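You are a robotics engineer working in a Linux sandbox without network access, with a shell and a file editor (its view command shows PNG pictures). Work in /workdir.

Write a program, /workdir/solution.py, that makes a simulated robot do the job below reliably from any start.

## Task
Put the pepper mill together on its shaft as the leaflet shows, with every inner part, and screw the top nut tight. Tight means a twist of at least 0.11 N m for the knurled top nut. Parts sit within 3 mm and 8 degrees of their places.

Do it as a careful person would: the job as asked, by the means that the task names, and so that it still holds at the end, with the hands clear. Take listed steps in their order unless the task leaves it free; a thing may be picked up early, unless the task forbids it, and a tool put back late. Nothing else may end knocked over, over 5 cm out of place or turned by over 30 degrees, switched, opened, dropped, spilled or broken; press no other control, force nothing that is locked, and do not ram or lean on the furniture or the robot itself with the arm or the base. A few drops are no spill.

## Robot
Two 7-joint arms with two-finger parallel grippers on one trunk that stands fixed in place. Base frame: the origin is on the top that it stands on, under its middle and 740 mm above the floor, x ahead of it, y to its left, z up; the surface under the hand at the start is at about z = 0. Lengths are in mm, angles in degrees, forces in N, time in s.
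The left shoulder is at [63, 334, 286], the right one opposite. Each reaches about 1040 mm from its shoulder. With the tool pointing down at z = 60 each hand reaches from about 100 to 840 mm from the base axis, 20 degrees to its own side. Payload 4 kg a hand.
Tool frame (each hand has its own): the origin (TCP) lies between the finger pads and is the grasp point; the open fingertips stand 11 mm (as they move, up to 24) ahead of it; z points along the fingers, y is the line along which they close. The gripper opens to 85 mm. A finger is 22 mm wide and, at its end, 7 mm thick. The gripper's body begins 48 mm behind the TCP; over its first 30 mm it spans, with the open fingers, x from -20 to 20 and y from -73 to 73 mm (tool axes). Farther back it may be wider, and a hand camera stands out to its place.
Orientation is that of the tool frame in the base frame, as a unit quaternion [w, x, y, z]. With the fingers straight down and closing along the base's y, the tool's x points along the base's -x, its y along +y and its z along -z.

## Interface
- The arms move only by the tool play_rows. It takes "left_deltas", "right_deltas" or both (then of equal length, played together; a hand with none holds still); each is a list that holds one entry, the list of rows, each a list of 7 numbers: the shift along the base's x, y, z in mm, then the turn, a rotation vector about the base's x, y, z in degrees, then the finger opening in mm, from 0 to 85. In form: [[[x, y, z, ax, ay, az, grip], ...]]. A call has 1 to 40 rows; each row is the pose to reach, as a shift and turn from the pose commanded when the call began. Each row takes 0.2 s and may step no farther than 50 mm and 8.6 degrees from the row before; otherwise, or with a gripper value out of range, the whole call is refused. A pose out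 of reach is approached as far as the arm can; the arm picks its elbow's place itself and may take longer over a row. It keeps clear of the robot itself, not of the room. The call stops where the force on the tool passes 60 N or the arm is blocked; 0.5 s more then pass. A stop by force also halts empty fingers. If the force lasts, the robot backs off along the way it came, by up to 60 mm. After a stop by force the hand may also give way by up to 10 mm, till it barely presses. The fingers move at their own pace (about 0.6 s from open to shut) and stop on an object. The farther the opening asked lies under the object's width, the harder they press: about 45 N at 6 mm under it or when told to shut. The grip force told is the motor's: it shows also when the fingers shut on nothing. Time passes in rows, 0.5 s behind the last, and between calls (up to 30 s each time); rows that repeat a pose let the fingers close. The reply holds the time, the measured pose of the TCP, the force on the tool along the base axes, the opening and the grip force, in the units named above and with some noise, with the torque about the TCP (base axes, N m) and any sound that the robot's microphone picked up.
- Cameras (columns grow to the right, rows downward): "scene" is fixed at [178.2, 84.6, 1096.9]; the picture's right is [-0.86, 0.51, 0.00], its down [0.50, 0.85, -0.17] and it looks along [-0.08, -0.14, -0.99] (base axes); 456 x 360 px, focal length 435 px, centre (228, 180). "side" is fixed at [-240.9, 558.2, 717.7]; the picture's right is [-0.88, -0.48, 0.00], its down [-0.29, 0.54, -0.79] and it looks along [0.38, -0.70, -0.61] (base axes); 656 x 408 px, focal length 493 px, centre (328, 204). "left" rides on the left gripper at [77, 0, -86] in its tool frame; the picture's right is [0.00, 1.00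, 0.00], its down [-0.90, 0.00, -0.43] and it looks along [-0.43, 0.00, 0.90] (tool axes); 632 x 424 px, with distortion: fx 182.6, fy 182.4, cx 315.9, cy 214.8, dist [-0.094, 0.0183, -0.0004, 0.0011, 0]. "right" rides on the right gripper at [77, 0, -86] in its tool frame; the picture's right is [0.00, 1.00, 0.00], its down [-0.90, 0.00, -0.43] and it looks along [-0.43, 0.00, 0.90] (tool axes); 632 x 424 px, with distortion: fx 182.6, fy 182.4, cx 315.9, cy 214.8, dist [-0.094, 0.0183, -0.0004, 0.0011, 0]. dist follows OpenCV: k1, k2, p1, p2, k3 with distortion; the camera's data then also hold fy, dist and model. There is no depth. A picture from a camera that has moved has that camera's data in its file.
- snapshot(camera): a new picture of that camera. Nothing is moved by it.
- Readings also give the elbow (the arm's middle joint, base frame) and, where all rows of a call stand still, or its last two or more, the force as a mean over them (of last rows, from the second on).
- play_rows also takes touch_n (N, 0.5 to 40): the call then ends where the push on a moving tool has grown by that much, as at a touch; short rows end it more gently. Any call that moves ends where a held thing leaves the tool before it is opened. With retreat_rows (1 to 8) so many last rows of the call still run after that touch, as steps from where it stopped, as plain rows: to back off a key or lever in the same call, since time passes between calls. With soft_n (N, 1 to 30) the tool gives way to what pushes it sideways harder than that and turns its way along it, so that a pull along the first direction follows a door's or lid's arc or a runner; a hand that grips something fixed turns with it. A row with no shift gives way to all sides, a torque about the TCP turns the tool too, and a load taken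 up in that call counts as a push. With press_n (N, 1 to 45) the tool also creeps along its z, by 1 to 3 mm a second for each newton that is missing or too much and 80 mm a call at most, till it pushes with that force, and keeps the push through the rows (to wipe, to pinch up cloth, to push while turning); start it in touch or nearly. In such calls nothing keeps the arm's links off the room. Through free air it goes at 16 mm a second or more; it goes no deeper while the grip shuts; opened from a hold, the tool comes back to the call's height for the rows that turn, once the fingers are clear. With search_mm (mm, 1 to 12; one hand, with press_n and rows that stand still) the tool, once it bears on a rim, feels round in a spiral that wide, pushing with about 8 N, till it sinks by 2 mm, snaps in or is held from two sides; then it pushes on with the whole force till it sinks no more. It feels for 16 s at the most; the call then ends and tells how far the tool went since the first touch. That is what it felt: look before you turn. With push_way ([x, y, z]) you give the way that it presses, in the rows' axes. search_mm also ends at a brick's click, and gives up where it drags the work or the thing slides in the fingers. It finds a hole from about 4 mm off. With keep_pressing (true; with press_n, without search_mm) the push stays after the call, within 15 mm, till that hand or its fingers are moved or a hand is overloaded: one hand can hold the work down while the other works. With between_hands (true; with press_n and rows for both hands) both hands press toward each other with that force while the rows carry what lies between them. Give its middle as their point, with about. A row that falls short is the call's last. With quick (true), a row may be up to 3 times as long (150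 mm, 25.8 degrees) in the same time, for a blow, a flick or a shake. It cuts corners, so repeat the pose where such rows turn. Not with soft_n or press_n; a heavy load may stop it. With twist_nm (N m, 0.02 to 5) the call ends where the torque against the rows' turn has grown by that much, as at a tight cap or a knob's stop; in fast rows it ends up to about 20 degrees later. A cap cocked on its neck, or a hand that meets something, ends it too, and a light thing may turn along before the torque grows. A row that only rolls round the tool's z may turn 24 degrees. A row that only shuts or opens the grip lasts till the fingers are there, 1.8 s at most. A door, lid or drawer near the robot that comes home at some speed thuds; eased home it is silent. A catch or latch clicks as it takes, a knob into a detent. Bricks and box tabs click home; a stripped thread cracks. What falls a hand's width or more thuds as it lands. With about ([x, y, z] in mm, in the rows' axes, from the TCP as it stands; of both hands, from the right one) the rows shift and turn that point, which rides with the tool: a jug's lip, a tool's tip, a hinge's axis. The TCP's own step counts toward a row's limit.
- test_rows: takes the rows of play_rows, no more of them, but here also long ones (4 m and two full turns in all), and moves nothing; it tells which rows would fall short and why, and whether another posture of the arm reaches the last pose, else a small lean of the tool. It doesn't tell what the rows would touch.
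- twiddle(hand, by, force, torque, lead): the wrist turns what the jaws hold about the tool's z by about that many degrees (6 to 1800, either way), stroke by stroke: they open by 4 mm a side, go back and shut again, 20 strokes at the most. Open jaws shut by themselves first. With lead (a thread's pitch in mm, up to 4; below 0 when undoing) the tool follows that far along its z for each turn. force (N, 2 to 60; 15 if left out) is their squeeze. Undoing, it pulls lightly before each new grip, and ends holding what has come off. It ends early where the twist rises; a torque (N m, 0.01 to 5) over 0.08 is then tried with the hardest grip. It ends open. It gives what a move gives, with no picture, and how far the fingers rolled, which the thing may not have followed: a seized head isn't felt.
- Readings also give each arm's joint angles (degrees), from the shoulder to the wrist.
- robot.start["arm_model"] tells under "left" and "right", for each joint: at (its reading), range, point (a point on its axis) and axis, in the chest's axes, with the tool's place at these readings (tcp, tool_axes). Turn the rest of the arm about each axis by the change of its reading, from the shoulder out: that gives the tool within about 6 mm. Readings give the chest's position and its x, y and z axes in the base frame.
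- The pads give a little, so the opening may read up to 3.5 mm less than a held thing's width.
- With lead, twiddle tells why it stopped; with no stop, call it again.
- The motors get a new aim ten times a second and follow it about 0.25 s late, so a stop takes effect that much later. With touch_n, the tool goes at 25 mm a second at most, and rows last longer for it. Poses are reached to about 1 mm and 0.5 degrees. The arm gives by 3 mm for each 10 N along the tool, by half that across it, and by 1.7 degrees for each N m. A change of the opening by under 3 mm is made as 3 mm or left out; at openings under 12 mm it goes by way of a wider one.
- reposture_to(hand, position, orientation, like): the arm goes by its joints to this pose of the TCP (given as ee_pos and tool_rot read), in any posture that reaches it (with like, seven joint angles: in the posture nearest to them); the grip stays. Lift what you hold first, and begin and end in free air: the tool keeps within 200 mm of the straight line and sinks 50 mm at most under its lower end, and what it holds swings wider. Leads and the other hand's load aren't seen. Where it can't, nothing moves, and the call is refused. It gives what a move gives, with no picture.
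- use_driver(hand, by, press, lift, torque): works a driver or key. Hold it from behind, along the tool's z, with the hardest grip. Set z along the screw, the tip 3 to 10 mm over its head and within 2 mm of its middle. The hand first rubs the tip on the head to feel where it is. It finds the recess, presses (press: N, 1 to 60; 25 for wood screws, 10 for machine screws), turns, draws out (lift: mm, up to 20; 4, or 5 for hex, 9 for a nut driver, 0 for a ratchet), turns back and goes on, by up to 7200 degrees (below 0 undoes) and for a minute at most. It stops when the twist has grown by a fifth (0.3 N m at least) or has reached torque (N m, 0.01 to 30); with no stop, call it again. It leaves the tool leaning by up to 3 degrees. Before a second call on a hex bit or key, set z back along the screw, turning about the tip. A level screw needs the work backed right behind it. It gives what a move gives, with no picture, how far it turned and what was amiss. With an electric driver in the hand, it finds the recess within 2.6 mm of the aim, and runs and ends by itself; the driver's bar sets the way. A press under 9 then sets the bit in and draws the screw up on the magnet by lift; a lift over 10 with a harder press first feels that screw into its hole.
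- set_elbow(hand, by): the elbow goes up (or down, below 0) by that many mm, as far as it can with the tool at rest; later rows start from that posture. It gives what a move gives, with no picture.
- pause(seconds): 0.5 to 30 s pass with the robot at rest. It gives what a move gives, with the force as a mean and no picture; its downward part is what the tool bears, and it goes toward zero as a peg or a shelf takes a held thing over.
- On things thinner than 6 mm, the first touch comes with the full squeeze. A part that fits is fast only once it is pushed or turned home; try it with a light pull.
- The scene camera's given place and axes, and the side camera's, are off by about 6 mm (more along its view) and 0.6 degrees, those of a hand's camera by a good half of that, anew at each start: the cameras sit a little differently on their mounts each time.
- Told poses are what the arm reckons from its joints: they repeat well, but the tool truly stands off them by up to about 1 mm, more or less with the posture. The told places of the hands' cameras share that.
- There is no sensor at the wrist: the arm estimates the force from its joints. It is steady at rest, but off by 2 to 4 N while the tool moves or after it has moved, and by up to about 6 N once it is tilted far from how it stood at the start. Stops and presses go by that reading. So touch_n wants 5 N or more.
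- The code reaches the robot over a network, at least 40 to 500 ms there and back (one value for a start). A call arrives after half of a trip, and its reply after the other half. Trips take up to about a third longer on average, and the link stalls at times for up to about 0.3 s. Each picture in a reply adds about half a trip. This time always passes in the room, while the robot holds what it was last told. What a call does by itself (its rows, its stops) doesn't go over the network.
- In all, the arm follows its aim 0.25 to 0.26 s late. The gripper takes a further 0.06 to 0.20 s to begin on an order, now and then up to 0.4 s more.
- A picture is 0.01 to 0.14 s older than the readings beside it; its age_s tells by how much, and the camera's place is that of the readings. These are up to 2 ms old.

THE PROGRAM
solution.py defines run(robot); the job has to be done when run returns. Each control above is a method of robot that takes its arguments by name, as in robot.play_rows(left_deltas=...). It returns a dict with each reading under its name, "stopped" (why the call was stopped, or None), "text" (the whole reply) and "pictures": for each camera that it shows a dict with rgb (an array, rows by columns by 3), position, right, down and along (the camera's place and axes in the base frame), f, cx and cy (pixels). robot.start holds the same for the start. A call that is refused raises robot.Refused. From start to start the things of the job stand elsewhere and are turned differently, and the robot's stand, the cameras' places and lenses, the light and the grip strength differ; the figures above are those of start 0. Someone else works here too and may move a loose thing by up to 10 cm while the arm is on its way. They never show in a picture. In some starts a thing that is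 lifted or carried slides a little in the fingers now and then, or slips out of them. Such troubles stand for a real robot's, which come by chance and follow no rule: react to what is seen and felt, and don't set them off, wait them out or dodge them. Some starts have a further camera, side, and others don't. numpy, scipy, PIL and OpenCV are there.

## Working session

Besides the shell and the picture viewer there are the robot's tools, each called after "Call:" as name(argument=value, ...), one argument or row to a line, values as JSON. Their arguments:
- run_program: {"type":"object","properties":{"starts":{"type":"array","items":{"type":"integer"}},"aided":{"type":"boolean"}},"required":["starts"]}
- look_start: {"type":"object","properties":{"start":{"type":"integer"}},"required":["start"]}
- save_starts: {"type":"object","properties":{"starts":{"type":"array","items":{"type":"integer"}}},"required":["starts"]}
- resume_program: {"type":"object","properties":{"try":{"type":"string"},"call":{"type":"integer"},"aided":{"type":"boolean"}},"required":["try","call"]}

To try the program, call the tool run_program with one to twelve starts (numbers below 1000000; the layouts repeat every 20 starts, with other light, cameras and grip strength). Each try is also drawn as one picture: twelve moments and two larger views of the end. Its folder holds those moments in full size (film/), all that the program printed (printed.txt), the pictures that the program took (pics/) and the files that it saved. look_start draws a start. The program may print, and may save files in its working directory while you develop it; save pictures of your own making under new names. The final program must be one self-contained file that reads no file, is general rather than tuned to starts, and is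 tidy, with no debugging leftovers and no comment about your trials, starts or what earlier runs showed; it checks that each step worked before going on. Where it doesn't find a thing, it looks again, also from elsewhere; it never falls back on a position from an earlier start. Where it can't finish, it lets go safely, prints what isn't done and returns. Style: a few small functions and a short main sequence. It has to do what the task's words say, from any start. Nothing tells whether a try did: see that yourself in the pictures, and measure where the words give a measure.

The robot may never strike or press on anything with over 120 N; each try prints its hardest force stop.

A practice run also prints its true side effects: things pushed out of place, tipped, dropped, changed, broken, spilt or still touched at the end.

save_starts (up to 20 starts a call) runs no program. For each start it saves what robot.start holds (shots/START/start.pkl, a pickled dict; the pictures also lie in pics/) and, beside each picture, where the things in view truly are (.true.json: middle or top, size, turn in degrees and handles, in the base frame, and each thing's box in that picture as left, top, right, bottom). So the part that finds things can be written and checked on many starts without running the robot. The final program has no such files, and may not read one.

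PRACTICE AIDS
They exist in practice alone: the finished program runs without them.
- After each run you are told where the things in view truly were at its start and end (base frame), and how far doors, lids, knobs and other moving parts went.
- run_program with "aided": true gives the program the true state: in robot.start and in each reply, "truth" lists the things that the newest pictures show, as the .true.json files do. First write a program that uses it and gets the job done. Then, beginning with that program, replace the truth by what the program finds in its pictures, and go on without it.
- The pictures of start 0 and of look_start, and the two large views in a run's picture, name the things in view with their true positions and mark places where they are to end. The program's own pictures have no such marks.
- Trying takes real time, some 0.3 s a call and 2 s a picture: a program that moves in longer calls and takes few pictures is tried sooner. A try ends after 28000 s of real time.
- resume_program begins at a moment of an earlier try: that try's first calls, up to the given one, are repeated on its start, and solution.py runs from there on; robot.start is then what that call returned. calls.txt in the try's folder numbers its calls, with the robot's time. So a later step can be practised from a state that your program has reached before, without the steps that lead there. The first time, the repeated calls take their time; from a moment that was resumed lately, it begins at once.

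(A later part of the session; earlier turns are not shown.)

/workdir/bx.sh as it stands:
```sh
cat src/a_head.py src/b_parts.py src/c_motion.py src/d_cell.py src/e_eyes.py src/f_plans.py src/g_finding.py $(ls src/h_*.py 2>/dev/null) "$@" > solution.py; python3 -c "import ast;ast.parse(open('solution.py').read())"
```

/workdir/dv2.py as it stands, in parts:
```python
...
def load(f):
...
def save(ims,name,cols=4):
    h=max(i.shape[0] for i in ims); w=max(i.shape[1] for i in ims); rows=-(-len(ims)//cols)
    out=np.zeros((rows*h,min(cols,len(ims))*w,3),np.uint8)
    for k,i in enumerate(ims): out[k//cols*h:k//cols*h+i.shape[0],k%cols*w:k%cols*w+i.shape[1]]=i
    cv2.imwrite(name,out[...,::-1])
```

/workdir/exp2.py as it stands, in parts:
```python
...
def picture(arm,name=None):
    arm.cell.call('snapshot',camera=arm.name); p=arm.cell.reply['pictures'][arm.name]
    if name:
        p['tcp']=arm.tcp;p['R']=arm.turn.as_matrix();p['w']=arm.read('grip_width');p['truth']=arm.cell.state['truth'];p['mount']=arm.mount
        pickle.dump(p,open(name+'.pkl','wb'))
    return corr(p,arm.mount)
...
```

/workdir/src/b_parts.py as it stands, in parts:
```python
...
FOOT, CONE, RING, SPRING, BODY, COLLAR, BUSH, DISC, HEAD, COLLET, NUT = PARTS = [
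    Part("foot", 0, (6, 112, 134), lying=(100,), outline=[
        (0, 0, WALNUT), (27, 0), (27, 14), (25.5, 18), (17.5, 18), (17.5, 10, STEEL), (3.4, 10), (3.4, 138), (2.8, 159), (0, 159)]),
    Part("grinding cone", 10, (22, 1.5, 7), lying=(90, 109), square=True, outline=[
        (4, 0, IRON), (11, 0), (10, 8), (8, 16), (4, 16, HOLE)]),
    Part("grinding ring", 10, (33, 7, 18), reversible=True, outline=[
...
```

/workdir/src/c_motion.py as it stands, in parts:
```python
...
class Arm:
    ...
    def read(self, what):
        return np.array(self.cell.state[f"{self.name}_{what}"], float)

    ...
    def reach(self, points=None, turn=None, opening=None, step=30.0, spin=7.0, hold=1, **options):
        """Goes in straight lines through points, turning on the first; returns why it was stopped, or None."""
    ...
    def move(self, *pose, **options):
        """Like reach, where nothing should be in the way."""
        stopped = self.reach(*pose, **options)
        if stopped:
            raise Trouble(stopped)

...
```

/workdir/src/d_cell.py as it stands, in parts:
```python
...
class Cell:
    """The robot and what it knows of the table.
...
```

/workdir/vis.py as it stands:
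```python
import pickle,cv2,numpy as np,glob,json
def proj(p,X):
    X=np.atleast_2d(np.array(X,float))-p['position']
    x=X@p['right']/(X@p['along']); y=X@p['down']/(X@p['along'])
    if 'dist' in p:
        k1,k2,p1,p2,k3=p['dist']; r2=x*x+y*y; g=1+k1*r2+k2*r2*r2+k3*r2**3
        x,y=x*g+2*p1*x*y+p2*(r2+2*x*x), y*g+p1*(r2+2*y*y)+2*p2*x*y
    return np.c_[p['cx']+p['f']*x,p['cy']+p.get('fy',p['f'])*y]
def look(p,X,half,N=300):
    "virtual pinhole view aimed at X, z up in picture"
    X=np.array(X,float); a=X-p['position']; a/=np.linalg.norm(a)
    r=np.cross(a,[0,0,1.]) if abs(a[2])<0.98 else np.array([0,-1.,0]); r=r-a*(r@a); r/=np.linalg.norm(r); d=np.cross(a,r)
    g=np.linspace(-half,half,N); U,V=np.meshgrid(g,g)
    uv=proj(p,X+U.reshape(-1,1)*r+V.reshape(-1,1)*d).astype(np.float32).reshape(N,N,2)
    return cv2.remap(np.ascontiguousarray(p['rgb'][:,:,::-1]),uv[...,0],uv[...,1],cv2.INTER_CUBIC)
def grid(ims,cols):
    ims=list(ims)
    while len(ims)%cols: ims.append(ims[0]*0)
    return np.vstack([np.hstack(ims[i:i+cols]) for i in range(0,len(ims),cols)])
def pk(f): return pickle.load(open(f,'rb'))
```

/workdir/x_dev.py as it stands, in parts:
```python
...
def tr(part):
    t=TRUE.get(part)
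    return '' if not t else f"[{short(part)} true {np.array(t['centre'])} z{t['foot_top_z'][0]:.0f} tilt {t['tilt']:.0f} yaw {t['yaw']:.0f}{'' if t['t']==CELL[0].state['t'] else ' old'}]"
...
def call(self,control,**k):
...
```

```bash
cd /workdir; cat lg.sh; cut -c1-210 runs/024_start1/log.txt | head -110
```

```text
# sh lg.sh run start [from] [to]
awk -v a=${3:-0} -v b=${4:-99999} '$1+0>=a && $1+0<=b' runs/$1_start$2/log.txt | grep -v "reposture\|changed by as much" | cut -c1-${W:-200} | uniq -f2
  40.0 c13   > reposture_to []
  64.6 c23   > reposture_to []
  87.4 c32   > reposture_to []
 112.0 c42   > reposture_to []
 112.0 c43 mount [-2.67, 2.28, 5.06, -0.13, -0.01, 0.09] 6
 112.0 c43 mount [5.22, -0.84, -3.01, -0.18, 0.09, 0.11] 6
 112.0 c43 surveyed {'body': [0.8, -0.2], 'foot': [1.2, -0.3], 'head': [0.8, -0.3], 'collar': [1.5, 0.0], 'bush': [1.6, 0.3], 'disc': [1.3, 0.2], 'ring': [1.2, 0.5], 'cone': [1.9, 0.7], 'collet': [1.9, -0.2], '
 112.0 c43 take cone right score 22 lean 15 at [ 41.9 152.7   0. ] tilt 0 -> put 0 flaw 5.2
 138.0 c45   > reposture_to []
 139.2 c47   follow cone moved [-1.3  0.2] err [0.5 0.9] q 2.79
 141.9 c49   follow cone moved [ 0.1 -0.3] err [0.6 0.6] q 2.67
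 150.9 c55   grasp 22 reads 21.6 36.0 True
 152.7 c56 TROUBLE in take : the grinding cone slipped out of the fingers
 152.7 c56 search ['grinding cone'] [ 57.9 147.5 108.2]
 180.0 c69 examine cone [ 60.9 196.3   0. ] tilt 0 -> (array([ 60.1, 195.2,   8. ]), 0, 0) q 1.69 [cone true [ 60. 196.   8.] z0 tilt 0 yaw -118]
 180.0 c69 found [('cone', 0, '[cone true [ 60. 196.   8.] z0 tilt 0 yaw -118]')]
 180.0 c69 take cone right score 20 lean 15 at [ 60.1 195.2   0. ] tilt 0 -> put 0 flaw 5.2
 191.0 c73   follow cone moved [0.3 1.1] err [0.4 0.3] q 2.87
 193.6 c75   follow cone moved [ 0.7 -0.2] err [1.1 0.1] q 2.59
 202.8 c81   grasp 22 reads 22.1 36.4 True
 215.4 c85   > play_rows ['stopped in row 20 (right hand): the force on the tool changed by as much as was asked']
 219.6 c87 put down cone [244.9 -14.1   0. ]
 219.6 c87 take cone left score 17 lean 0 at [244.9 -14.1   0. ] tilt 0 -> fit
 233.6 c91   follow cone moved [1.  1.1] err [0.9 0.1] q 2.66
 236.2 c93   follow cone moved [-0.4 -0.1] err [ 0.5 -0.1] q 2.40
 245.2 c99   grasp 22 reads 22.1 36.3 True
 247.8 c101   taken; offset [-0.4 -0.   0. ]
 251.5 c104   follow foot moved [0.7 0.6] err [ 1.8 -0.4] q 2.78
 251.5 c104   in hand: slid 1.8 true-believed [ 0.7  0.4 -2.2] [cone true [ 129. -129.  202.] z193 tilt 0 yaw -118]
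 259.4 c110   > play_rows ['stopped in row 4 (left hand): the force on the tool changed by as much as was asked']
 259.4 c110   sink cone [  0.5  -0.7 157.3] [ 0.1 -0.4  1.5] False
 266.8 c116   > play_rows ['stopped in row 4 (left hand): the force on the tool changed by as much as was asked']
 266.8 c116   sink cone [  0.9  -0.6 157.4] [-0.2 -0.3  0.9] False
 271.8 c119   > play_rows ['stopped in row 11 (left hand): the force on the tool changed by as much as was asked']
 271.8 c119   sink cone [ -0.    0.5 136.5] [0.  0.2 1.4] False
 279.8 c122   sink cone [ 0.8  1.2 86.8] [-0.3 -2.1  0.2] True
 279.8 c122   square True turned 40
 286.6 c127   follow foot moved [ 0.7 -0.4] err [1.4 0.2] q 2.84
 286.6 c127   seen cone 18.0 seat 10
 286.6 c127 checked cone [cone true [ 137. -157.   18.] z10 tilt 0 yaw -158] [foot true [ 137. -157.   80.] z0 tilt 0 yaw -68]
 286.6 c127 take ring left score 15 lean 0 at [156.  21.   0.] tilt 0 -> fit
 293.6 c130   follow ring moved [1.  0.3] err [2.  0.3] q 3.13
 296.1 c132   follow ring moved [-0.4 -0.6] err [ 1.6 -0.3] q 2.56
 305.1 c138   grasp 33 reads 34.0 30.8 True
 307.8 c140   taken; offset [-0.1  0.   0. ]
 312.9 c143   follow foot moved [-0.2 -0.1] err [1.2 0.1] q 2.73
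 312.9 c143   in hand: slid -0.2 true-believed [-1.  -0.2 -0.6] [ring true [ 123. -130.  204.] z195 tilt 0 yaw -72]
 325.6 c149   sink ring [-0.   0.1 84.5] [ 0.6 -0.6 -0.3] True
 332.3 c154   follow foot moved [0.1 0.3] err [1.4 0.4] q 2.87
 332.3 c154   seen ring 10.0 seat 10
 332.3 c154 checked ring [ring true [ 137. -157.   19.] z10 tilt 0 yaw -72] [foot true [ 137. -157.   80.] z0 tilt 0 yaw -69]
 332.3 c154 take spring right score 14 lean 0 at [239.2 248.6   0. ] tilt 0 -> put 0 flaw 2.6
 351.3 c158   follow spring moved [-0.2  0.4] err [1.  0.1] q 2.25
 353.7 c160   follow spring moved [-0.2  0.1] err [0.8 0.2] q 2.65
 359.1 c163   grasp 13 reads 13.1 28.3 True
 371.7 c167   > play_rows ['stopped in row 20 (right hand): the force on the tool changed by as much as was asked']
 376.2 c169 put down spring [244.5 -14.4   0. ]
 376.2 c169 take spring left score 16 lean 0 at [244.5 -14.4   0. ] tilt 0 -> fit
 389.9 c173   follow spring moved [0.8 0. ] err [ 1.3 -0.4] q 2.29
 392.3 c175   follow spring moved [-0.1  0.2] err [ 1.2 -0.2] q 2.72
 401.4 c181   grasp 13 reads 13.6 31.1 True
 404.0 c183   taken; offset [0. 0. 0.]
 408.5 c185   > reposture_to []
 409.8 c187   follow foot moved [0.5 0.1] err [1.9 0.5] q 3.19
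 409.8 c187   in hand: slid -1.3 true-believed [ 0.5 -0.2  0.2] [spring true [ 164. -142.  204.] z194 tilt 0 yaw 6]
 422.6 c193   sink spring [ 0.3 -0.6 83.5] [0.2 0.1 0.9] True
 428.7 c198   follow foot moved [0.2 0. ] err [2.  0.5] q 3.14
 428.7 c198   seen spring 30.0 seat 26
 428.7 c198 checked spring [spring true [ 137. -157.   35.] z26 tilt 0 yaw -3] [foot true [ 137. -157.   80.] z0 tilt 0 yaw -69]
 428.7 c198 take body left score 13 lean 0 at [118.3 -48.4   0. ] tilt 0 -> fit
 432.9 c201   follow body moved [0.8 0. ] err [ 1.1 -0.4] q 2.63
 435.0 c203   follow body moved [-0.1 -0.2] err [ 1.  -0.6] q 2.07
 444.1 c209   grasp 33 reads 33.6 36.1 True
 445.9 c211 TROUBLE in take : the body slipped out of the fingers
 445.9 c211 search ['body'] [119.2 -48.5  97.9]
 447.6 c212   sound ['heard: thud, thud']
 466.0 c221   > reposture_to []
 477.5 c223 TROUBLE in search : the right arm did not get through
 477.5 c223 search ['body'] [119.2 -48.5  97.9]
 478.6 c224 TROUBLE in search : the right arm did not get through
 478.6 c224 search ['body'] [119.2 -48.5  97.9]
 479.8 c225 TROUBLE in search : the right arm did not get through
 479.8 c225 search ['body'] [119.2 -48.5  97.9]
 500.9 c230   > reposture_to []
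 514.4 c235   > reposture_to []
 523.7 c236 TROUBLE in search : the right arm did not get through
 523.7 c236 search ['body'] [119.2 -48.5  97.9]
 543.3 c244 TROUBLE in search : play_rows was refused: row 1 steps farther than a row can; nothing moved
 543.3 c244 search ['body'] [119.2 -48.5  97.9]
 551.7 c248   > reposture_to []
 563.6 c251   > reposture_to []
 572.9 c253   > reposture_to []
 582.9 c256   > reposture_to []
 594.2 c257 TROUBLE in search : the right arm did not get through
 594.2 c257 search ['body'] [119.2 -48.5  97.9]
 596.7 c258 TROUBLE in search : the right arm did not get through
 596.7 c258 search ['body'] [119.2 -48.5  97.9]
 615.5 c265 TROUBLE in search : the right arm did not get through
 615.5 c265 search ['body'] [119.2 -48.5  97.9]
 629.1 c267   > reposture_to []
 638.6 c269   > reposture_to []
 650.1 c275 TROUBLE in search : the left arm did not get through
 650.1 c275 search ['body'] [119.2 -48.5  97.9]
 670.2 c283   > reposture_to []
 677.5 c284 TROUBLE in search : the right arm did not get through
 677.5 c284 search ['body'] [119.2 -48.5  97.9]
 687.9 c288   > reposture_to []
 700.0 c291   > reposture_to []
 709.1 c293   > reposture_to []
 714.6 c295 TROUBLE in search : the left arm did not get through
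```

View /workdir/runs/024_start1/film.png

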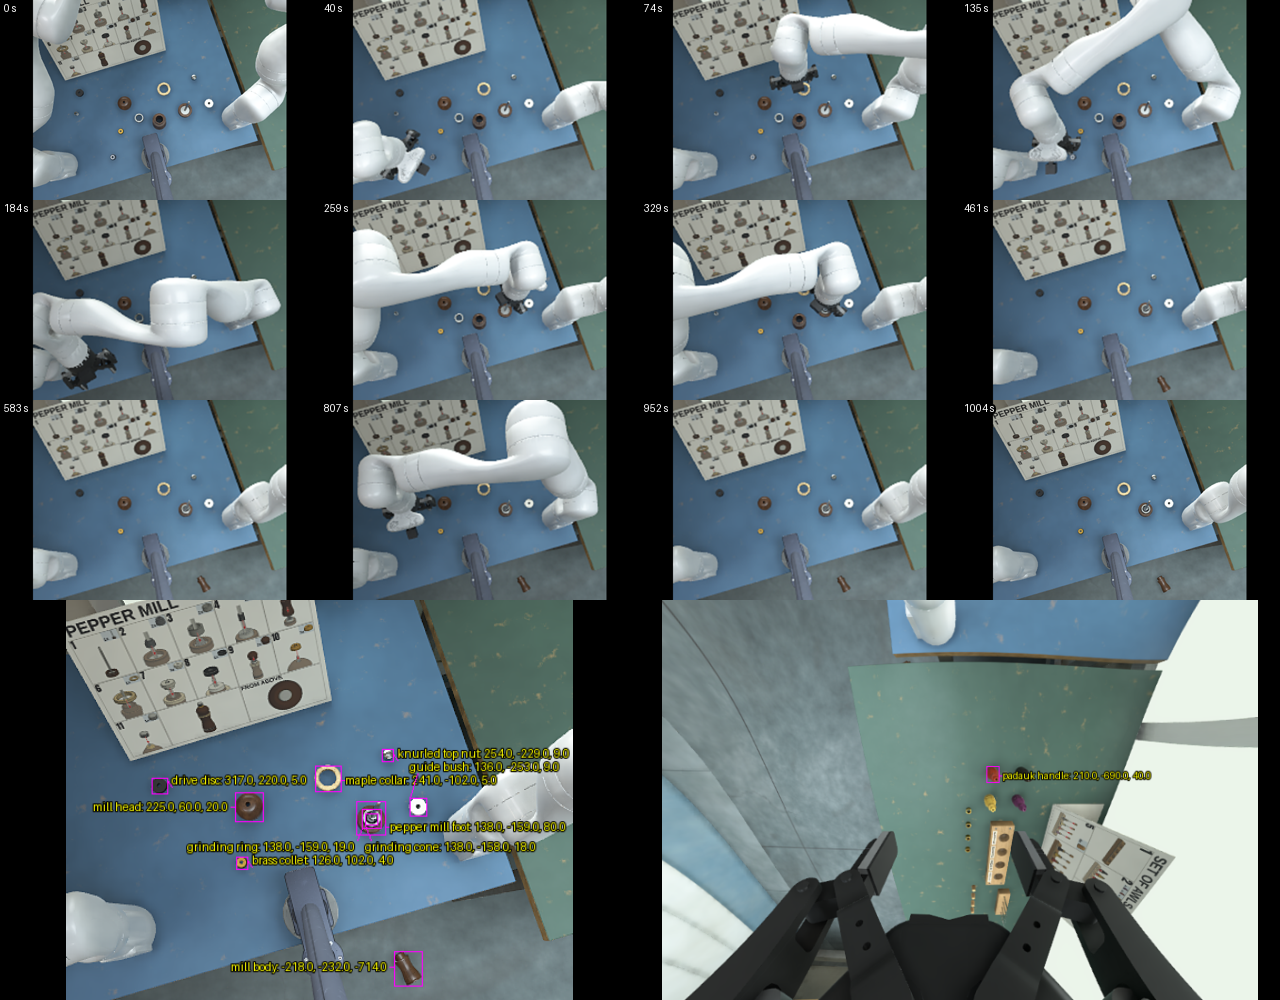

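```bash
cd /workdir && sed -n 212,246p runs/024_start1/calls.txt | cut -c1-260; echo; sh lg.sh 024 16 0 1500 | grep -v "follow\|sink\|in hand\|taken\|grasp" | cut -c1-220 | tail -40
```

```text
212 447.6 s play_rows
213 448.6 s play_rows
214 450.6 s play_rows
215 450.7 s snapshot
216 452.5 s play_rows
217 452.7 s snapshot
218 455.7 s play_rows
219 455.8 s snapshot
220 460.8 s play_rows
221 466.0 s reposture_to
222 476.7 s play_rows
223 477.5 s play_rows
224 478.6 s play_rows
225 479.8 s play_rows
226 484.8 s play_rows
227 484.9 s snapshot
228 491.1 s play_rows
229 497.9 s play_rows
230 500.9 s reposture_to
231 500.9 s snapshot
232 504.0 s play_rows
233 504.1 s snapshot
234 508.9 s play_rows
235 514.4 s reposture_to
236 523.7 s play_rows
237 528.1 s play_rows
238 528.2 s snapshot
239 530.0 s play_rows
240 530.1 s snapshot
241 533.4 s play_rows
242 533.5 s snapshot
243 543.3 s play_rows
244 546.4 s play_rows
245 546.5 s snapshot
246 548.7 s play_rows

 186.0 c63 put down cone [260.3   0.1   0. ]
 186.0 c63 take cone left score 15 lean 0 at [260.3   0.1   0. ] tilt 0 -> fit
 222.8 c86   square True turned 40
 229.0 c91   seen cone 10.0 seat 10
 229.0 c91 checked cone [cone true [163.   2.  18.] z10 tilt 0 yaw -56] [foot true [163.   3.  80.] z0 tilt 0 yaw -54]
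 229.0 c91 take ring right score 20 lean 30 at [ -6. 248.   0.] tilt 0 -> put 0 flaw 0.3
 279.8 c110 put down ring [259.8   1.    0. ]
 279.8 c110 take ring right score 13 lean 0 at [259.8   1.    0. ] tilt 0 -> fit
 317.6 c135   seen ring 10.0 seat 10
 317.6 c135 checked ring [ring true [163.   2.  19.] z10 tilt 0 yaw 60] [foot true [163.   3.  80.] z0 tilt 0 yaw -54]
 317.6 c135 take spring right score 22 lean 30 at [ 20.8 159.8   0. ] tilt 0 -> put 0 flaw 0.3
 354.7 c152 put down spring [259.7  -0.3   0. ]
 354.7 c152 take spring right score 13 lean 0 at [259.7  -0.3   0. ] tilt 0 -> fit
 360.9 c157 search ['spring'] [259.9  -0.1   0. ]
 385.9 c169 examine spring [281.1  80.9   0. ] tilt 0 -> (array([280.1,  79.9,   9. ]), 0, 0) q 0.97 [spring true [281.  80.   9.] z0 tilt 0 yaw 103]
 385.9 c169 found [('spring', 0, '[spring true [281.  80.   9.] z0 tilt 0 yaw 103]')]
 385.9 c169 take spring right score 13 lean 0 at [280.1  79.9   0. ] tilt 0 -> fit
 428.0 c195   seen spring 34.0 seat 26
 428.0 c195 checked spring [spring true [162.   2.  35.] z26 tilt 0 yaw 51] [foot true [163.   3.  80.] z0 tilt 0 yaw -54]
 428.0 c195 take body right score 14 lean 0 at [236.1 260.3   0. ] tilt 0 -> fit
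 487.6 c223   felt body 18.5 seat 18
 487.6 c223 checked body [body true [163.   2.  64.] z18 tilt 0 yaw 64 old] [foot true [163.   3.  80.] z0 tilt 0 yaw -54 old]
 487.6 c223 take collar left score 16 lean 0 at [ 109.7 -164.7    0. ] tilt 0 -> fit
 618.3 c313 LAY ASIDE
 633.8 c319 put down collar [275.8  -0.    0.5]
 633.8 c319 search ['collar'] [275.8  -0.    0.5]
 741.9 c369 TROUBLE in search : not found: collar
 741.9 c369 search ['collar'] [275.8  -0.    0.5]
 861.4 c420 TROUBLE in search : not found: collar
 861.4 c420 search ['collar'] [275.8  -0.    0.5]
 982.7 c471 TROUBLE in search : not found: collar
 982.7 c471 search ['collar'] [275.8  -0.    0.5]
1101.5 c522 TROUBLE in search : not found: collar
1101.5 c522 search ['collar'] [275.8  -0.    0.5]
1234.4 c575 TROUBLE in search : not found: collar
1234.4 c575 search ['collar'] [275.8  -0.    0.5]
1352.7 c625 TROUBLE in search : not found: collar
1352.7 c625 search ['collar'] [275.8  -0.    0.5]
1485.7 c679 TROUBLE in search : not found: collar
1485.7 c679 search ['collar'] [275.8  -0.    0.5]
```

```bash
cd /workdir && sh lg.sh 024 7 | grep -v "follow\|sink\|in hand\|taken\|grasp\|checked" | cut -c1-200 | head -70; echo; sh lg.sh 024 2 0 330 | cut -c1-200
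```

```text
 111.0 c42 mount [4.7, 2.54, -1.57, 0.15, 0.11, 0.06] 6
 111.0 c42 mount [-0.26, 5.69, -0.15, -0.51, 0.27, -0.7] 6
 111.0 c42 surveyed {'body': [-0.5, 0.2], 'foot': [-0.8, 0.3], 'head': [-1.0, 0.3], 'collar': [-1.5, 0.3], 'bush': [-0.2, 0.8], 'disc': [-0.6, 0.0], 'ring': [-0.3, 1.5], 'cone': [-1.0, 0.8], 'collet':
 111.0 c42 take cone left score 20 lean 0 at [ 273.  -218.2    0. ] tilt 0 -> fit
 184.9 c69   square True turned 120
 191.9 c74   seen cone 10.0 seat 10
 191.9 c74 take ring left score 16 lean 15 at [ 289.7 -360.5    0. ] tilt 0 -> put 0 flaw 0.4
 203.1 c79 search ['grinding ring'] [ 289.1 -361.6    0. ]
 243.3 c93 examine ring [ 212.5 -328.7    0. ] tilt 0 -> (array([ 212.3, -329.5,    9. ]), 0, 0) q -0.07 [ring true [ 213. -329.    9.] z0 tilt 0 yaw -169]
 243.3 c93 found [('ring', 0, '[ring true [ 213. -329.    9.] z0 tilt 0 yaw -169]')]
 243.3 c93 take ring left score 14 lean 0 at [ 212.3 -329.5    0. ] tilt 0 -> fit
 267.5 c107 TROUBLE in take : the grinding ring slipped out of the fingers
 267.5 c107 search ['grinding ring'] [ 212.6 -330.5  134.3]
 305.5 c123 examine ring [ 192.4 -375.7    0. ] tilt 0 -> (array([ 191.8, -377.2,    9. ]), 0, 0) q -0.30 [ring true [ 192. -377.    9.] z0 tilt 180 yaw 122]
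 305.5 c123 found [('ring', 0, '[ring true [ 192. -377.    9.] z0 tilt 180 yaw 122]')]
 305.5 c123 take ring left score 15 lean 15 at [ 191.8 -377.2    0. ] tilt 0 -> put 0 flaw 0.4
 310.1 c125 TROUBLE in take : the left arm did not get through
 310.1 c125 take ring left score 15 lean 15 at [ 191.8 -377.2    0. ] tilt 0 -> put 0 flaw 0.4
 329.3 c135   sound ['heard: thud']
 329.3 c135 TROUBLE in put_down : the grinding ring slipped out of the fingers
 329.3 c135 search ['grinding ring'] [ 248.  -258.4  206.7]
 369.1 c148 examine ring [ 234.5 -311.     0. ] tilt 0 -> (array([ 234.3, -312.3,    9. ]), 0, 0) q -0.33 [ring true [ 235. -312.    9.] z0 tilt 180 yaw 85]
 369.1 c148 found [('ring', 0, '[ring true [ 235. -312.    9.] z0 tilt 180 yaw 85]')]
 369.1 c148 take ring left score 12 lean 0 at [ 234.3 -312.3    0. ] tilt 0 -> fit
 418.4 c174   seen ring 10.0 seat 10
 418.4 c174 take spring left score 13 lean 0 at [312.  156.2   0. ] tilt 0 -> fit
 462.5 c201   seen spring 34.0 seat 26
 462.5 c201 take body left score 14 lean 0 at [ 237.3 -154.9    0. ] tilt 0 -> fit
 529.9 c233   felt body 18.3 seat 18
 529.9 c233 take collar left score 15 lean 0 at [ 328.3 -133.3    0. ] tilt 0 -> fit
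 590.7 c266   felt collar 94.1 seat 94
 590.7 c266 take bush left score 14 lean 15 at [  70.1 -174.6    0. ] tilt 0 -> put 0 flaw 0.2
 615.5 c280 TROUBLE in take : the guide bush slipped out of the fingers
 615.5 c280 search ['guide bush'] [  77.6 -159.2   89.9]
 641.4 c293 examine bush [  87.9 -209.7    0. ] tilt 0 -> (array([  87.8, -210.8,    8.5]), 0, 0) q 1.51 [bush true [  89. -210.    9.] z0 tilt 0 yaw -169]
 641.4 c293 found [('bush', 0, '[bush true [  89. -210.    9.] z0 tilt 0 yaw -169]')]
 641.4 c293 take bush left score 16 lean 0 at [  87.8 -210.8    0. ] tilt 0 -> fit
 700.3 c327   felt bush 101.3 seat 101.5
 700.3 c327 take disc right score 17 lean 0 at [127.1 198.8   0. ] tilt 0 -> fit
 772.6 c360   square None turned 120
 804.8 c377   felt disc 118.7 seat 118
 804.8 c377 take head right score 13 lean 0 at [195.  250.3   0. ] tilt 0 -> fit
 862.0 c411   felt head 104.8 seat 104
 862.0 c411 take collet right score 24 lean 15 at [ 280.3 -429.6    0. ] tilt 0 -> put 0 flaw 4.5
 903.2 c427 put down collet [230.1  -0.6   0. ]
 903.2 c427 take collet right score 14 lean 0 at [230.1  -0.6   0. ] tilt 0 -> fit
 953.4 c460   felt collet 144.7 seat 144
 953.4 c460 take nut right score 14 lean 0 at [147.8 -22.3   0. ] tilt 0 -> fit
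1136.2 c521   > twiddle ['fingers rolled: 1030.0', 'strokes: 6']
1202.9 c523   > twiddle ['fingers rolled: 684.0', 'strokes: 6', 'stopped: the twist at the wrist rose to the torque asked for']
1219.8 c528   > twiddle ['fingers rolled: 2.0', 'strokes: 2', 'stopped: the twist at the wrist rose to the torque asked for']
1225.6 c532   felt nut 151.8 seat 152
1260.9 c544 tight True
1260.9 c544 END cpu 56
1260.9 c545 [foot true [207. 141.  80.] z0 tilt 0 yaw 24]
1260.9 c545 [cone true [207. 141.  18.] z10 tilt 0 yaw 115]
1260.9 c545 [ring true [207. 142.  19.] z10 tilt 180 yaw 91]
1260.9 c545 [spring true [207. 141.  35.] z26 tilt 0 yaw 98]
1260.9 c545 [body true [207. 142.  64.] z18 tilt 0 yaw -12]
1260.9 c545 [collar true [207. 142.  99.] z94 tilt 0 yaw -129]
1260.9 c545 [bush true [207. 142. 109.] z101 tilt 0 yaw -151]
1260.9 c545 [disc true [207. 141. 123.] z118 tilt 0 yaw -67]
1260.9 c545 [head true [207. 142. 124.] z104 tilt 0 yaw 103]
1260.9 c545 [collet true [207. 142. 148.] z144 tilt 0 yaw 89]
1260.9 c545 [nut true [207. 141. 161.] z152 tilt 0 yaw 14]

 104.9 c40 mount [1.14, -2.55, 1.86, 0.02, 0.12, -0.08] 6
 104.9 c40 mount [4.18, -0.2, 2.42, 0.39, -0.37, -0.12] 6
 104.9 c40 surveyed {'body': [-0.0, -1.4], 'foot': [-0.0, -0.5], 'collar': [0.5, -0.8], 'head': [0.3, -0.5], 'bush': [0.0, -1.1], 'disc': [0.5, -0.9], 'ring': [-0.4, -1.5], 'collet': [0.0, -1.1], 'con
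 104.9 c40 take foot right score 17 lean 0 at [104.  218.5   0. ] tilt 0 -> put 0 flaw 2.1
 134.1 c44   follow foot moved [ 0.6 -0.2] err [ 0.6 -0.7] q 2.34
 135.5 c46   follow foot moved [ 0.2 -0.2] err [ 0.7 -1. ] q 2.28
 142.4 c52   grasp 6 reads 0.0 31.0 False
 142.4 c52 TROUBLE in take : the foot is not between the fingers
 142.4 c52 search ['foot'] [104.7 218.    0. ]
 182.4 c67 examine foot [104.6 218.4   0. ] tilt 0 -> (array([103.9, 218.3,  79.5]), 0, 0) q -3.79 [foot true [104. 219.  80.] z0 tilt 0 yaw 80]
 182.4 c67 found [('foot', 0, '[foot true [104. 219.  80.] z0 tilt 0 yaw 80]')]
 182.4 c67 take foot right score 16 lean 15 at [103.9 218.3   0. ] tilt 0 -> put 0 flaw 0.9
 210.0 c73   follow foot moved [0.  0.3] err [-0.1 -0.4] q 2.81
 212.2 c75   follow foot moved [0.2 0.2] err [ 0.1 -0.2] q 2.82
 221.9 c81   grasp 6 reads 6.0 39.0 True
 240.3 c87 put down foot [215.4  29.9   0. ]
 240.3 c87 take cone right score 19 lean 0 at [197.2 -30.9   0. ] tilt 0 -> fit
 244.7 c90   follow cone moved [ 0.3 -0.2] err [ 0.6 -1.1] q 2.51
 247.5 c92   follow cone moved [-0.6  0.7] err [-0.1 -0.4] q 2.42
 256.9 c98   grasp 22 reads 22.1 39.8 True
 259.7 c100   taken; offset [1.1 0.  0. ]
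 263.1 c103   follow foot moved [ 0.7 -0.8] err [ 0.  -0.9] q 2.92
 263.1 c103   in hand: slid -0.9 true-believed [0.  0.9 1.2] [cone true [244.  23. 202.] z194 tilt 1 yaw -124]
 276.0 c109   sink cone [-0.2 -0.6 89.6] [-2.  -2.1  0.9] True
 283.2 c114   follow foot moved [ 0.1 -0.6] err [ 0.2 -1.5] q 2.85
 283.2 c114   seen cone 14.0 seat 10
 283.2 c114 checked cone [cone true [216.  30.  18.] z10 tilt 0 yaw -118] [foot true [216.  30.  80.] z0 tilt 0 yaw 60]
 283.2 c114 take ring left score 16 lean 0 at [ 169.1 -220.5    0. ] tilt 0 -> fit
 302.7 c119   follow ring moved [-0.5 -1.7] err [-0.5 -1.2] q 3.10
 305.3 c121   follow ring moved [ 0.5 -0.1] err [ 0.1 -1.3] q 2.39
 314.9 c127   grasp 33 reads 34.1 39.3 True
 317.7 c129   taken; offset [-0.2  0.   0. ]
 321.7 c132   follow foot moved [0.2 0.1] err [ 0.3 -1.4] q 3.01
 321.7 c132   in hand: slid -0.9 true-believed [1.4 0.4 0.3] [ring true [245.  29. 204.] z195 tilt 0 yaw 30]
```

```bash
cd /workdir && sh lg.sh 024 16 487 640 | cut -c1-170; ls runs/024_start16 | grep -E "v0(5|6|7)" | tr '\n' ' '; cat > t.py <<'E'
from dv2 import *
ims=[]
fs=sorted(glob.glob('runs/024_start16/v0[56]*.pkl'))
for f in fs:
    v=load(f)
    if 'view_mill' in f or int(f.split('/v')[1][:4])>633: ims.append(v.picture['rgb']); print(f)
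    if len(ims)==4: break
save(ims,'a.png',2)
E
python3 t.py
```

```text
 487.6 c223   felt body 18.5 seat 18
 487.6 c223 checked body [body true [163.   2.  64.] z18 tilt 0 yaw 64 old] [foot true [163.   3.  80.] z0 tilt 0 yaw -54 old]
 487.6 c223 take collar left score 16 lean 0 at [ 109.7 -164.7    0. ] tilt 0 -> fit
 507.0 c229   follow collar moved [-0.8  0.8] err [-0.1  2.1] q 3.97
 509.7 c231   follow collar moved [0.1 0. ] err [-0.   2.1] q 3.09
 517.8 c236   grasp 51 reads 52.0 25.9 True
 520.9 c238   taken; offset [-0.1  0.   0. ]
 525.3 c241   follow foot moved [0.1 1.7] err [0.2 1.2] q 2.14
 525.3 c241   in hand: slid -1.7 true-believed [-1.  -0.5  1.8] [collar true [190.  17. 199.] z194 tilt 0 yaw -74]
 533.4 c244   sink collar [  0.2  -0.5 106.2] [ 0.3 -1.   2.2] False
 540.5 c250   sink collar [  2.   -0.2 109.7] [ 0.9 -0.4  2.5] False
 544.5 c253   sink collar [  0.5   0.6 106.5] [ 0.8 -0.7  2.1] False
 552.0 c259   sink collar [ -0.3  -0.  106.2] [1.9 0.4 2.7] False
 559.5 c265   sink collar [ -0.7  -0.8 106.1] [ 0.7 -0.2  2.2] False
 566.8 c271   sink collar [ -0.   -0.9 106.3] [-0.7 -1.7  3.3] False
 574.2 c277   sink collar [  2.    0.2 107.9] [-0.5 -1.7  1.5] False
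 581.6 c283   sink collar [  1.8   1.7 106.4] [ 0.9 -0.4  3.3] False
 585.3 c286   sink collar [  0.3   2.  106.6] [ 0.2 -1.3  3. ] False
 592.6 c292   sink collar [ -1.6   1.5 106.6] [ 0.9 -1.1  2.5] False
 600.1 c298   sink collar [ -1.8  -0.7 106.5] [ 0.6 -0.1  1.8] False
 606.3 c303   sink collar [ -1.3  -2.1 106.5] [0.1 1.2 2.8] False
 613.6 c309   sink collar [  0.3  -1.5 106.2] [1.  0.8 1.7] False
 617.2 c312   sink collar [  2.5  -1.6 108.6] [-0.5  0.8  1.8] False
 618.3 c313 LAY ASIDE
 633.8 c319 put down collar [275.8  -0.    0.5]
 633.8 c319 search ['collar'] [275.8  -0.    0.5]
v0507_approach.pkl v0509_approach.pkl v0517_take.pkl v0525_view_mill.pkl v0635_search.pkl v0638_search.pkl v0641_search.pkl v0644_search.pkl v0647_search.pkl v0649_search.pkl v0652_search.pkl v0660_sweep.pkl v0667_sweep.pkl v0671_sweep.pkl v0680_sweep.pkl v0688_sweep.pkl v0693_sweep.pkl v0704_sweep.pkl v0711_sweep.pkl v0718_sweep.pkl v0727_sweep.pkl v0735_sweep.pkl v0741_sweep.pkl v0754_search.pkl v0759_search.pkl v0763_search.pkl v0767_search.pkl v0769_search.pkl v0772_search.pkl v0775_search.pkl v0781_sweep.pkl v0788_sweep.pkl v0793_sweep.pkl runs/024_start16/v0525_view_mill.pkl
runs/024_start16/v0635_search.pkl
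runs/024_start16/v0638_search.pkl
runs/024_start16/v0641_search.pkl
```

View /workdir/a.png

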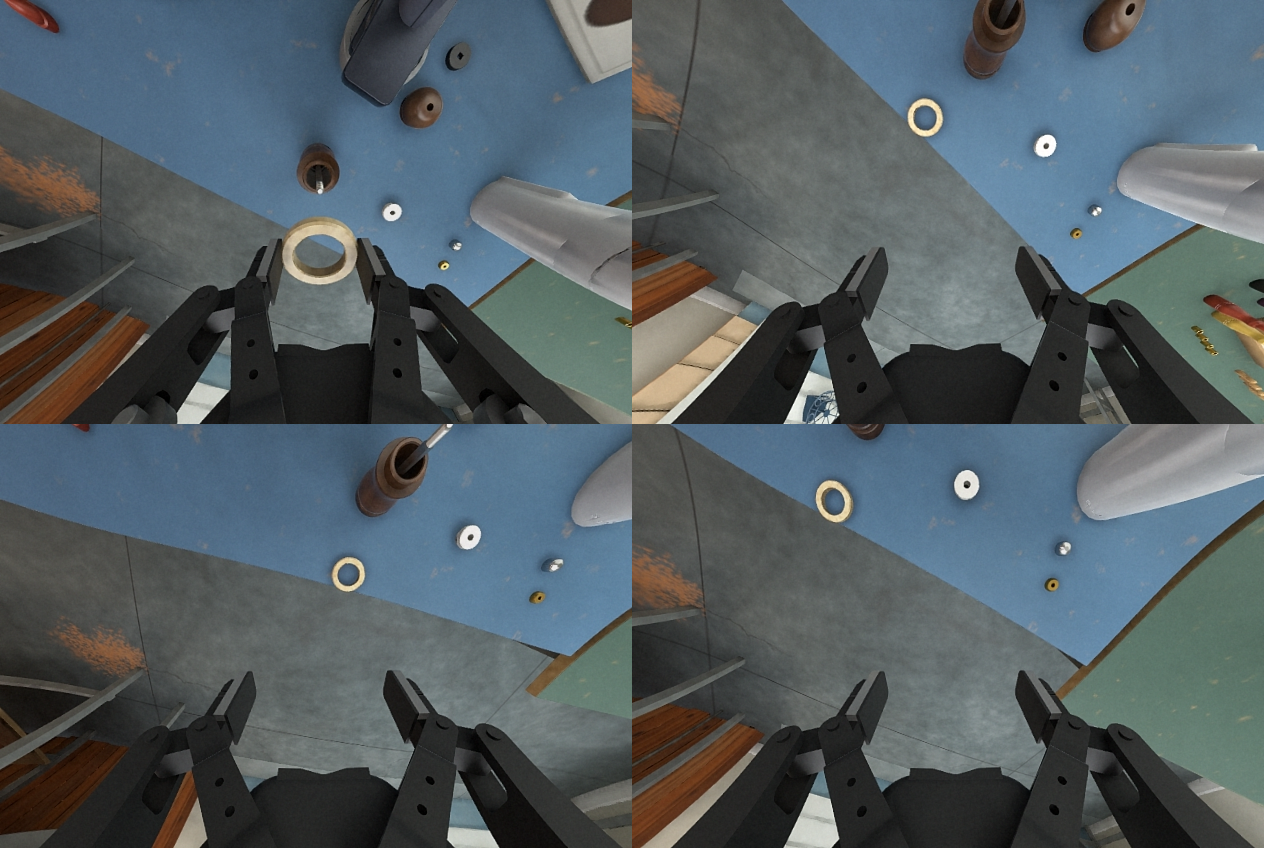

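```bash
cd /workdir && grep -h -B1 -A0 "sink collar" runs/02[04]_start{7,2,9,1}*/log.txt runs/020*/log.txt 2>/dev/null | grep -v "play_rows\|^--" | cut -c1-170 | awk '!s[$0]++' | head -40; grep -h "sink" runs/024_start{7,2}/log.txt | cut -c1-100; ls runs/024_start16/film
```

```text
 440.8 c202   sink collar [ 0.7 -0.1 92.5] [-0.5 -0.4  1.8] True
 570.4 c255   sink collar [ 0.1 -0.6 93.1] [-1.2  1.   2.5] True
 527.7 c234   sink collar [ 0.5  0.4 92.7] [-1.1 -2.1  0.2] True
 408.7 c191   sink collar [-0.3  0.  94.2] [-0.2  0.1 -1.5] True
 533.4 c244   sink collar [  0.2  -0.5 106.2] [ 0.3 -1.   2.2] False
 540.5 c250   sink collar [  2.   -0.2 109.7] [ 0.9 -0.4  2.5] False
 544.5 c253   sink collar [  0.5   0.6 106.5] [ 0.8 -0.7  2.1] False
 552.0 c259   sink collar [ -0.3  -0.  106.2] [1.9 0.4 2.7] False
 559.5 c265   sink collar [ -0.7  -0.8 106.1] [ 0.7 -0.2  2.2] False
 566.8 c271   sink collar [ -0.   -0.9 106.3] [-0.7 -1.7  3.3] False
 574.2 c277   sink collar [  2.    0.2 107.9] [-0.5 -1.7  1.5] False
 581.6 c283   sink collar [  1.8   1.7 106.4] [ 0.9 -0.4  3.3] False
 585.3 c286   sink collar [  0.3   2.  106.6] [ 0.2 -1.3  3. ] False
 592.6 c292   sink collar [ -1.6   1.5 106.6] [ 0.9 -1.1  2.5] False
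 600.1 c298   sink collar [ -1.8  -0.7 106.5] [ 0.6 -0.1  1.8] False
 606.3 c303   sink collar [ -1.3  -2.1 106.5] [0.1 1.2 2.8] False
 613.6 c309   sink collar [  0.3  -1.5 106.2] [1.  0.8 1.7] False
 617.2 c312   sink collar [  2.5  -1.6 108.6] [-0.5  0.8  1.8] False
 167.3 c62   sink cone [  0.2   0.3 137.8] [ 0.3 -1.8  2.2] False
 184.9 c69   sink cone [ 0.1  0.7 88.9] [1.2 0.3 0.9] True
 410.1 c169   sink ring [ 0.8 -0.1 84.6] [ 0.3 -0.9  0.8] True
 455.9 c196   sink spring [ 0.2 -0.7 82.1] [ 1.6 -0.7  1.2] True
 504.6 c222   sink body [-0.4  0.2 17.8] [ 1.  -0.8  1.6] True
 570.4 c255   sink collar [ 0.1 -0.6 93.1] [-1.2  1.   2.5] True
 680.3 c316   sink bush [  0.4  -0.1 109.3] [ 1.5 -1.5  2.8] True
 758.4 c354   sink disc [  1.1  -0.3 134.8] [ 1.1  0.4 -0.9] False
 785.5 c366   sink disc [  0.8   0.4 116.8] [ 0.2 -1.3 -1.1] True
 842.0 c400   sink head [  0.6   0.2 103.1] [ 1.1 -1.8  0.8] True
 935.6 c449   sink collet [  0.1  -0.4 144.1] [-0.7  0.2 -0.8] True
 985.8 c482   sink nut [  0.4   0.4 157.8] [ 2.4 -0.2 -0.5] True
 276.0 c109   sink cone [-0.2 -0.6 89.6] [-2.  -2.1  0.9] True
 334.8 c138   sink ring [ 0.1  0.2 85.5] [0.4 1.6 1. ] True
 389.9 c166   sink spring [ 0.2 -0.5 81.1] [-1.7 -1.2 -0.6] True
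 433.6 c191   sink body [ 0.2  0.9 17.6] [ 0.5 -1.5  0.6] True
 527.7 c234   sink collar [ 0.5  0.4 92.7] [-1.1 -2.1  0.2] True
 600.1 c276   sink bush [ -0.6  -0.5 106.8] [-1.5 -1.8 -0.6] True
 655.4 c311   sink disc [ -0.3   0.2 138. ] [-1.6 -2.   1.4] False
 664.3 c315   sink disc [ -0.    0.1 118.3] [-2.1 -2.3 -0.4] True
 757.7 c365   sink head [  0.2   0.1 103.5] [ 0.1 -1.7  0.8] True
 855.6 c414   sink collet [ -0.1   0.6 142.8] [0.4 1.5 1.9] True
 908.0 c447   sink nut [  0.1   0.  149.1] [1.  1.4 0.8] True
00_0s.png
01_89s.png
02_217s.png
03_444s.png
04_850s.png
05_1173s.png
06_1457s.png
07_2002s.png
08_2732s.png
09_3368s.png
10_3941s.png
11_4222s.png
```

```bash
cd /workdir && sed -n 238,248p runs/024_start16/calls.txt; sed -n 46,54p runs/024_start2/calls.txt; sed -n 122,127p runs/024_start7/calls.txt; cat > x8.py <<'E'
def show(cell,tag,cam,parts):
    cell.call('snapshot',camera=cam); cv2.imwrite(tag+'.png',cell.state['pictures'][cam]['rgb'][...,::-1])
    print(tag,[tr(p) for p in parts],[(a.tcp,a.read('grip_width'),a.read('wrist_force')) for a in cell.arms if a.name==cam])
def run(robot):
    t=robot.start['t']; print(robot.start['text'][:1500])
    st=pickle.loads(__import__('base64').b64decode(START))
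    robot.start.setdefault('arm_model',st)
    cell=Cell(robot); CELL[0]=cell; L,R=cell.arms
    if abs(t-533.4)<1:
        L.opening=43
        show(cell,'a','left',[COLLAR,BODY,FOOT])
        for f in (5,10,20):
            L.reach(hold=10,press_n=f); show(cell,'p%d'%f,'left',[COLLAR,BODY,FOOT])
        L.move(opening=63,hold=3); show(cell,'open','left',[COLLAR,BODY,FOOT])
    if abs(t-142.4)<1:
        R.opening=0
        show(cell,'a','right',[FOOT]); R.move(opening=22,hold=3); show(cell,'b','right',[FOOT]); R.move(opening=0,hold=4); show(cell,'c','right',[FOOT])
E
python3 - <<'E'
import pickle,base64
s=pickle.load(open('/workdir/shots/16/start.pkl','rb'))
open('/workdir/x8.py','a').write('START=%r\n'%base64.b64encode(pickle.dumps(s['arm_model'])))
E
sh bx.sh x_dev.py x8.py
```

```text
238 520.9 s play_rows
239 524.1 s play_rows
240 525.3 s play_rows
241 525.5 s snapshot
242 526.9 s play_rows
243 528.3 s play_rows
244 533.4 s play_rows
245 534.4 s play_rows
246 535.6 s play_rows
247 536.9 s play_rows
248 538.1 s play_rows
46 135.7 s snapshot
47 136.7 s play_rows
48 137.5 s play_rows
49 138.5 s play_rows
50 139.4 s play_rows
51 140.3 s play_rows
52 142.4 s play_rows
53 144.4 s play_rows
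54 145.4 s play_rows
122 305.5 s play_rows
123 305.8 s snapshot
124 308.7 s play_rows
125 310.1 s play_rows
126 313.5 s play_rows
127 314.8 s play_rows
```

Call:
resume_program(
  try="024_start2",
  call=51,
  aided=true,
)

```text
start 2: the program ran to its end; ended at 140 s after 0 calls; force stops 0; side effects: none; picture: runs/025_start2/film.png
truly, at the start (base frame, mm): pepper mill foot middle [104.0, 219.0, 80.0], turned 80.0 degrees; grinding cone middle [197.0, -30.0, 8.0], turned -94.0 degrees; grinding ring middle [169.0, -221.0, 9.0], turned 15.0 degrees; mill spring middle [251.0, 210.0, 9.0], turned 133.0 degrees; mill body middle [271.0, -93.0, 46.0], turned 87.0 degrees; maple collar middle [206.0, 107.0, 5.0], turned 121.0 degrees; guide bush middle [208.0, -85.0, 9.0], turned 72.0 degrees; drive disc middle [84.0, 131.0, 5.0], turned -30.0 degrees; mill head middle [269.0, 377.0, 20.0], turned -148.0 degrees; brass collet middle [116.0, -263.0, 4.0], turned -61.0 degrees; knurled top nut middle [212.0, -305.0, 9.0], turned -2.0 degrees; leaflet middle [451.0, 15.0, 133.0], turned -79.0 degrees
truly, at the end (base frame, mm): pepper mill foot middle [104.0, 219.0, 80.0], turned 80.0 degrees; grinding cone middle [197.0, -30.0, 8.0], turned -94.0 degrees; grinding ring middle [169.0, -221.0, 9.0], turned 15.0 degrees; mill spring middle [251.0, 210.0, 9.0], turned 133.0 degrees; mill body middle [271.0, -93.0, 46.0], turned 87.0 degrees; maple collar middle [206.0, 107.0, 5.0], turned 121.0 degrees; guide bush middle [208.0, -85.0, 9.0], turned 72.0 degrees; drive disc middle [84.0, 131.0, 5.0], turned -30.0 degrees; mill head middle [269.0, 377.0, 20.0], turned -148.0 degrees; brass collet middle [116.0, -263.0, 4.0], turned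 -61.0 degrees; knurled top nut middle [212.0, -305.0, 9.0], turned -2.0 degrees; acorn finial middle [70.0, 535.0, 12.0], turned 90.0 degrees; acorn finial middle [140.0, 535.0, 12.0], turned 90.0 degrees; walnut spindle middle [260.0, 605.0, 57.0], turned 90.0 degrees; walnut spindle middle [260.0, 655.0, 57.0], turned 90.0 degrees; walnut spindle middle [260.0, 555.0, 57.0], turned 90.0 degrees
t: 140.0
left_ee_pos: [110.1, 629.6, 420.5]
left_tool_rot: [0.001, -0.707, 0.707, 0.001]
left_wrist_force: [1.8, 0.5, 0.2]
left_ft_torque: [-0.15, 0.06, -0.04]
left_grip_width: 85.3
left_grip_force: 0.1
left_joint angles: [-26.9, -4.2, 50.0, 88.3, 3.2, 94.3, 167.1]
left_elbow: [33.9, 325.0, 706.0]
right_ee_pos: [104.1, 218.7, 241.2]
right_tool_rot: [-0.001, 0.992, -0.13, 0.0]
right_wrist_force: [-1.1, -4.0, -2.6]
right_ft_torque: [0.54, -0.09, 0.06]
right_grip_width: 22.1
right_grip_force: 0.0
right_joint angles: [85.6, 35.6, 0.5, 68.6, -0.3, 75.6, -99.9]
right_elbow: [83.8, -86.0, 628.1]
right hand out of reach, approached as far as the arm can: row 1 (row 1: the arm would meet the other arm; short by 5.0 mm and 0.0 degrees)
right joints allow a turn about the tool's z of: [100.0, 0.0]
chest position: [-0.1, -0.2, 285.8]
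chest axes: [[1.0, 0.0, 0.0], [0.0, 1.0, 0.0], [0.0, 0.0, 1.0]]
```

Call:
resume_program(
  try="024_start16",
  call=244,
  aided=true,
)

```text
start 16: the program ran to its end; ended at 545 s after 9 calls; force stops 0; side effects: none; picture: runs/026_start16/film.png
truly, at the start (base frame, mm): pepper mill foot middle [163.0, 3.0, 80.0], turned -48.0 degrees; grinding cone middle [-76.0, 37.0, 8.0], turned -169.0 degrees; grinding ring middle [-6.0, 247.0, 9.0], turned 30.0 degrees; mill body middle [236.0, 259.0, 46.0], turned 34.0 degrees; maple collar middle [109.0, -166.0, 5.0], turned -134.0 degrees; guide bush middle [172.0, 158.0, 9.0], turned -108.0 degrees; drive disc middle [-58.0, 97.0, 5.0], turned -92.0 degrees; mill head middle [24.0, 90.0, 20.0], turned -171.0 degrees; brass collet middle [214.0, 352.0, 4.0], turned -155.0 degrees; knurled top nut middle [163.0, 328.0, 9.0], turned 13.0 degrees
truly, at the end (base frame, mm): pepper mill foot middle [163.0, 3.0, 80.0], turned -55.0 degrees; grinding cone middle [163.0, 3.0, 18.0], turned -57.0 degrees; grinding ring middle [163.0, 3.0, 19.0], turned 58.0 degrees; mill body middle [164.0, 3.0, 64.0], turned 63.0 degrees; maple collar middle [164.0, 4.0, 109.0], turned -75.0 degrees; guide bush middle [172.0, 158.0, 9.0], turned -108.0 degrees; drive disc middle [-58.0, 97.0, 5.0], turned -92.0 degrees; mill head middle [24.0, 90.0, 20.0], turned -171.0 degrees; brass collet middle [214.0, 352.0, 4.0], turned -155.0 degrees; knurled top nut middle [163.0, 328.0, 9.0], turned 13.0 degrees; walnut spindle middle [-10.0, -555.0, 57.0], turned -90.0 degrees; acorn finial middle [180.0, -385.0, 12.0], turned -90.0 degrees; acorn finial middle [110.0, -385.0, 12.0], turned -90.0 degrees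; walnut spindle middle [-10.0, -505.0, 57.0], turned -90.0 degrees; leaflet middle [-250.0, 89.0, 133.0], turned 84.0 degrees; basket dish middle [60.0, -715.0, 9.0], turned 90.0 degrees
t: 533.4
left_ee_pos: [163.4, 3.7, 126.4]
left_tool_rot: [0.0, -0.26, 0.966, 0.0]
left_wrist_force: [0.3, -1.0, 2.2]
left_ft_torque: [0.14, 0.22, 0.11]
left_grip_width: 52.0
left_grip_force: 26.2
left_joint angles: [69.0, 20.3, -4.1, 120.8, 2.2, 39.0, 75.4]
left_elbow: [116.8, 195.9, 681.1]
right_ee_pos: [110.2, -630.1, 420.3]
right_tool_rot: [0.001, 0.707, 0.707, -0.002]
right_wrist_force: [2.4, -1.6, 2.5]
right_ft_torque: [0.25, 0.39, -0.08]
right_grip_width: 44.8
right_grip_force: 0.0
right_joint angles: [-18.2, -5.4, 56.9, 88.5, 4.7, 94.2, 165.4]
right_elbow: [25.1, -327.0, 705.0]
left joints allow a turn about the tool's z of: [170.0, -300.0]
chest position: [-0.0, 0.2, 286.0]
chest axes: [[1.0, 0.0, 0.0], [0.0, 1.0, 0.0], [0.0, 0.0, 1.0]]
stopped in row 22 (left hand): the force on the tool changed by as much as was asked; the commanded pose now lies on the row's line, as far along as the tool got
a ['[collar true [164.   4. 109.] z98 tilt 13 yaw -75]', '[body true [163.   4.  64.] z18 tilt 0 yaw 64]', '[foot true [163.   3.  80.] z0 tilt 0 yaw -54]'] [(array([163.4,   3.7, 126.4]), array(52.), array([ 0.3, -1. ,  2.2]))]
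p5 ['[collar true [164.   4. 109.] z98 tilt 13 yaw -75]', '[body true [163.   4.  64.] z18 tilt 0 yaw 64]', '[foot true [163.   3.  80.] z0 tilt 0 yaw -54]'] [(array([163.4,   3.5, 126.4]), array(52.), array([ 0.3, -0.3,  4.6]))]
p10 ['[collar true [164.   4. 109.] z97 tilt 13 yaw -75]', '[body true [163.   3.  64.] z18 tilt 0 yaw 64]', '[foot true [163.   3.  79.] z0 tilt 0 yaw -55]'] [(array([163.6,   3.5, 126.3]), array(52.), array([-0.6, -0.9,  9.1]))]
p20 ['[collar true [164.   4. 109.] z97 tilt 13 yaw -75]', '[body true [164.   3.  64.] z18 tilt 0 yaw 63]', '[foot true [163.   2.  79.] z0 tilt 0 yaw -55]'] [(array([163.5,   3.1, 117.5]), array(51.6), array([ 0.3,  1.8, 18. ]))]
open ['[collar true [164.   4. 109.] z97 tilt 13 yaw -75]', '[body true [164.   3.  64.] z18 tilt 0 yaw 63]', '[foot true [163.   3.  80.] z0 tilt 0 yaw -55]'] [(array([163.5,   3.3, 117.5]), array(63.2), array([ 1. , -0.4,  0.8]))]
```

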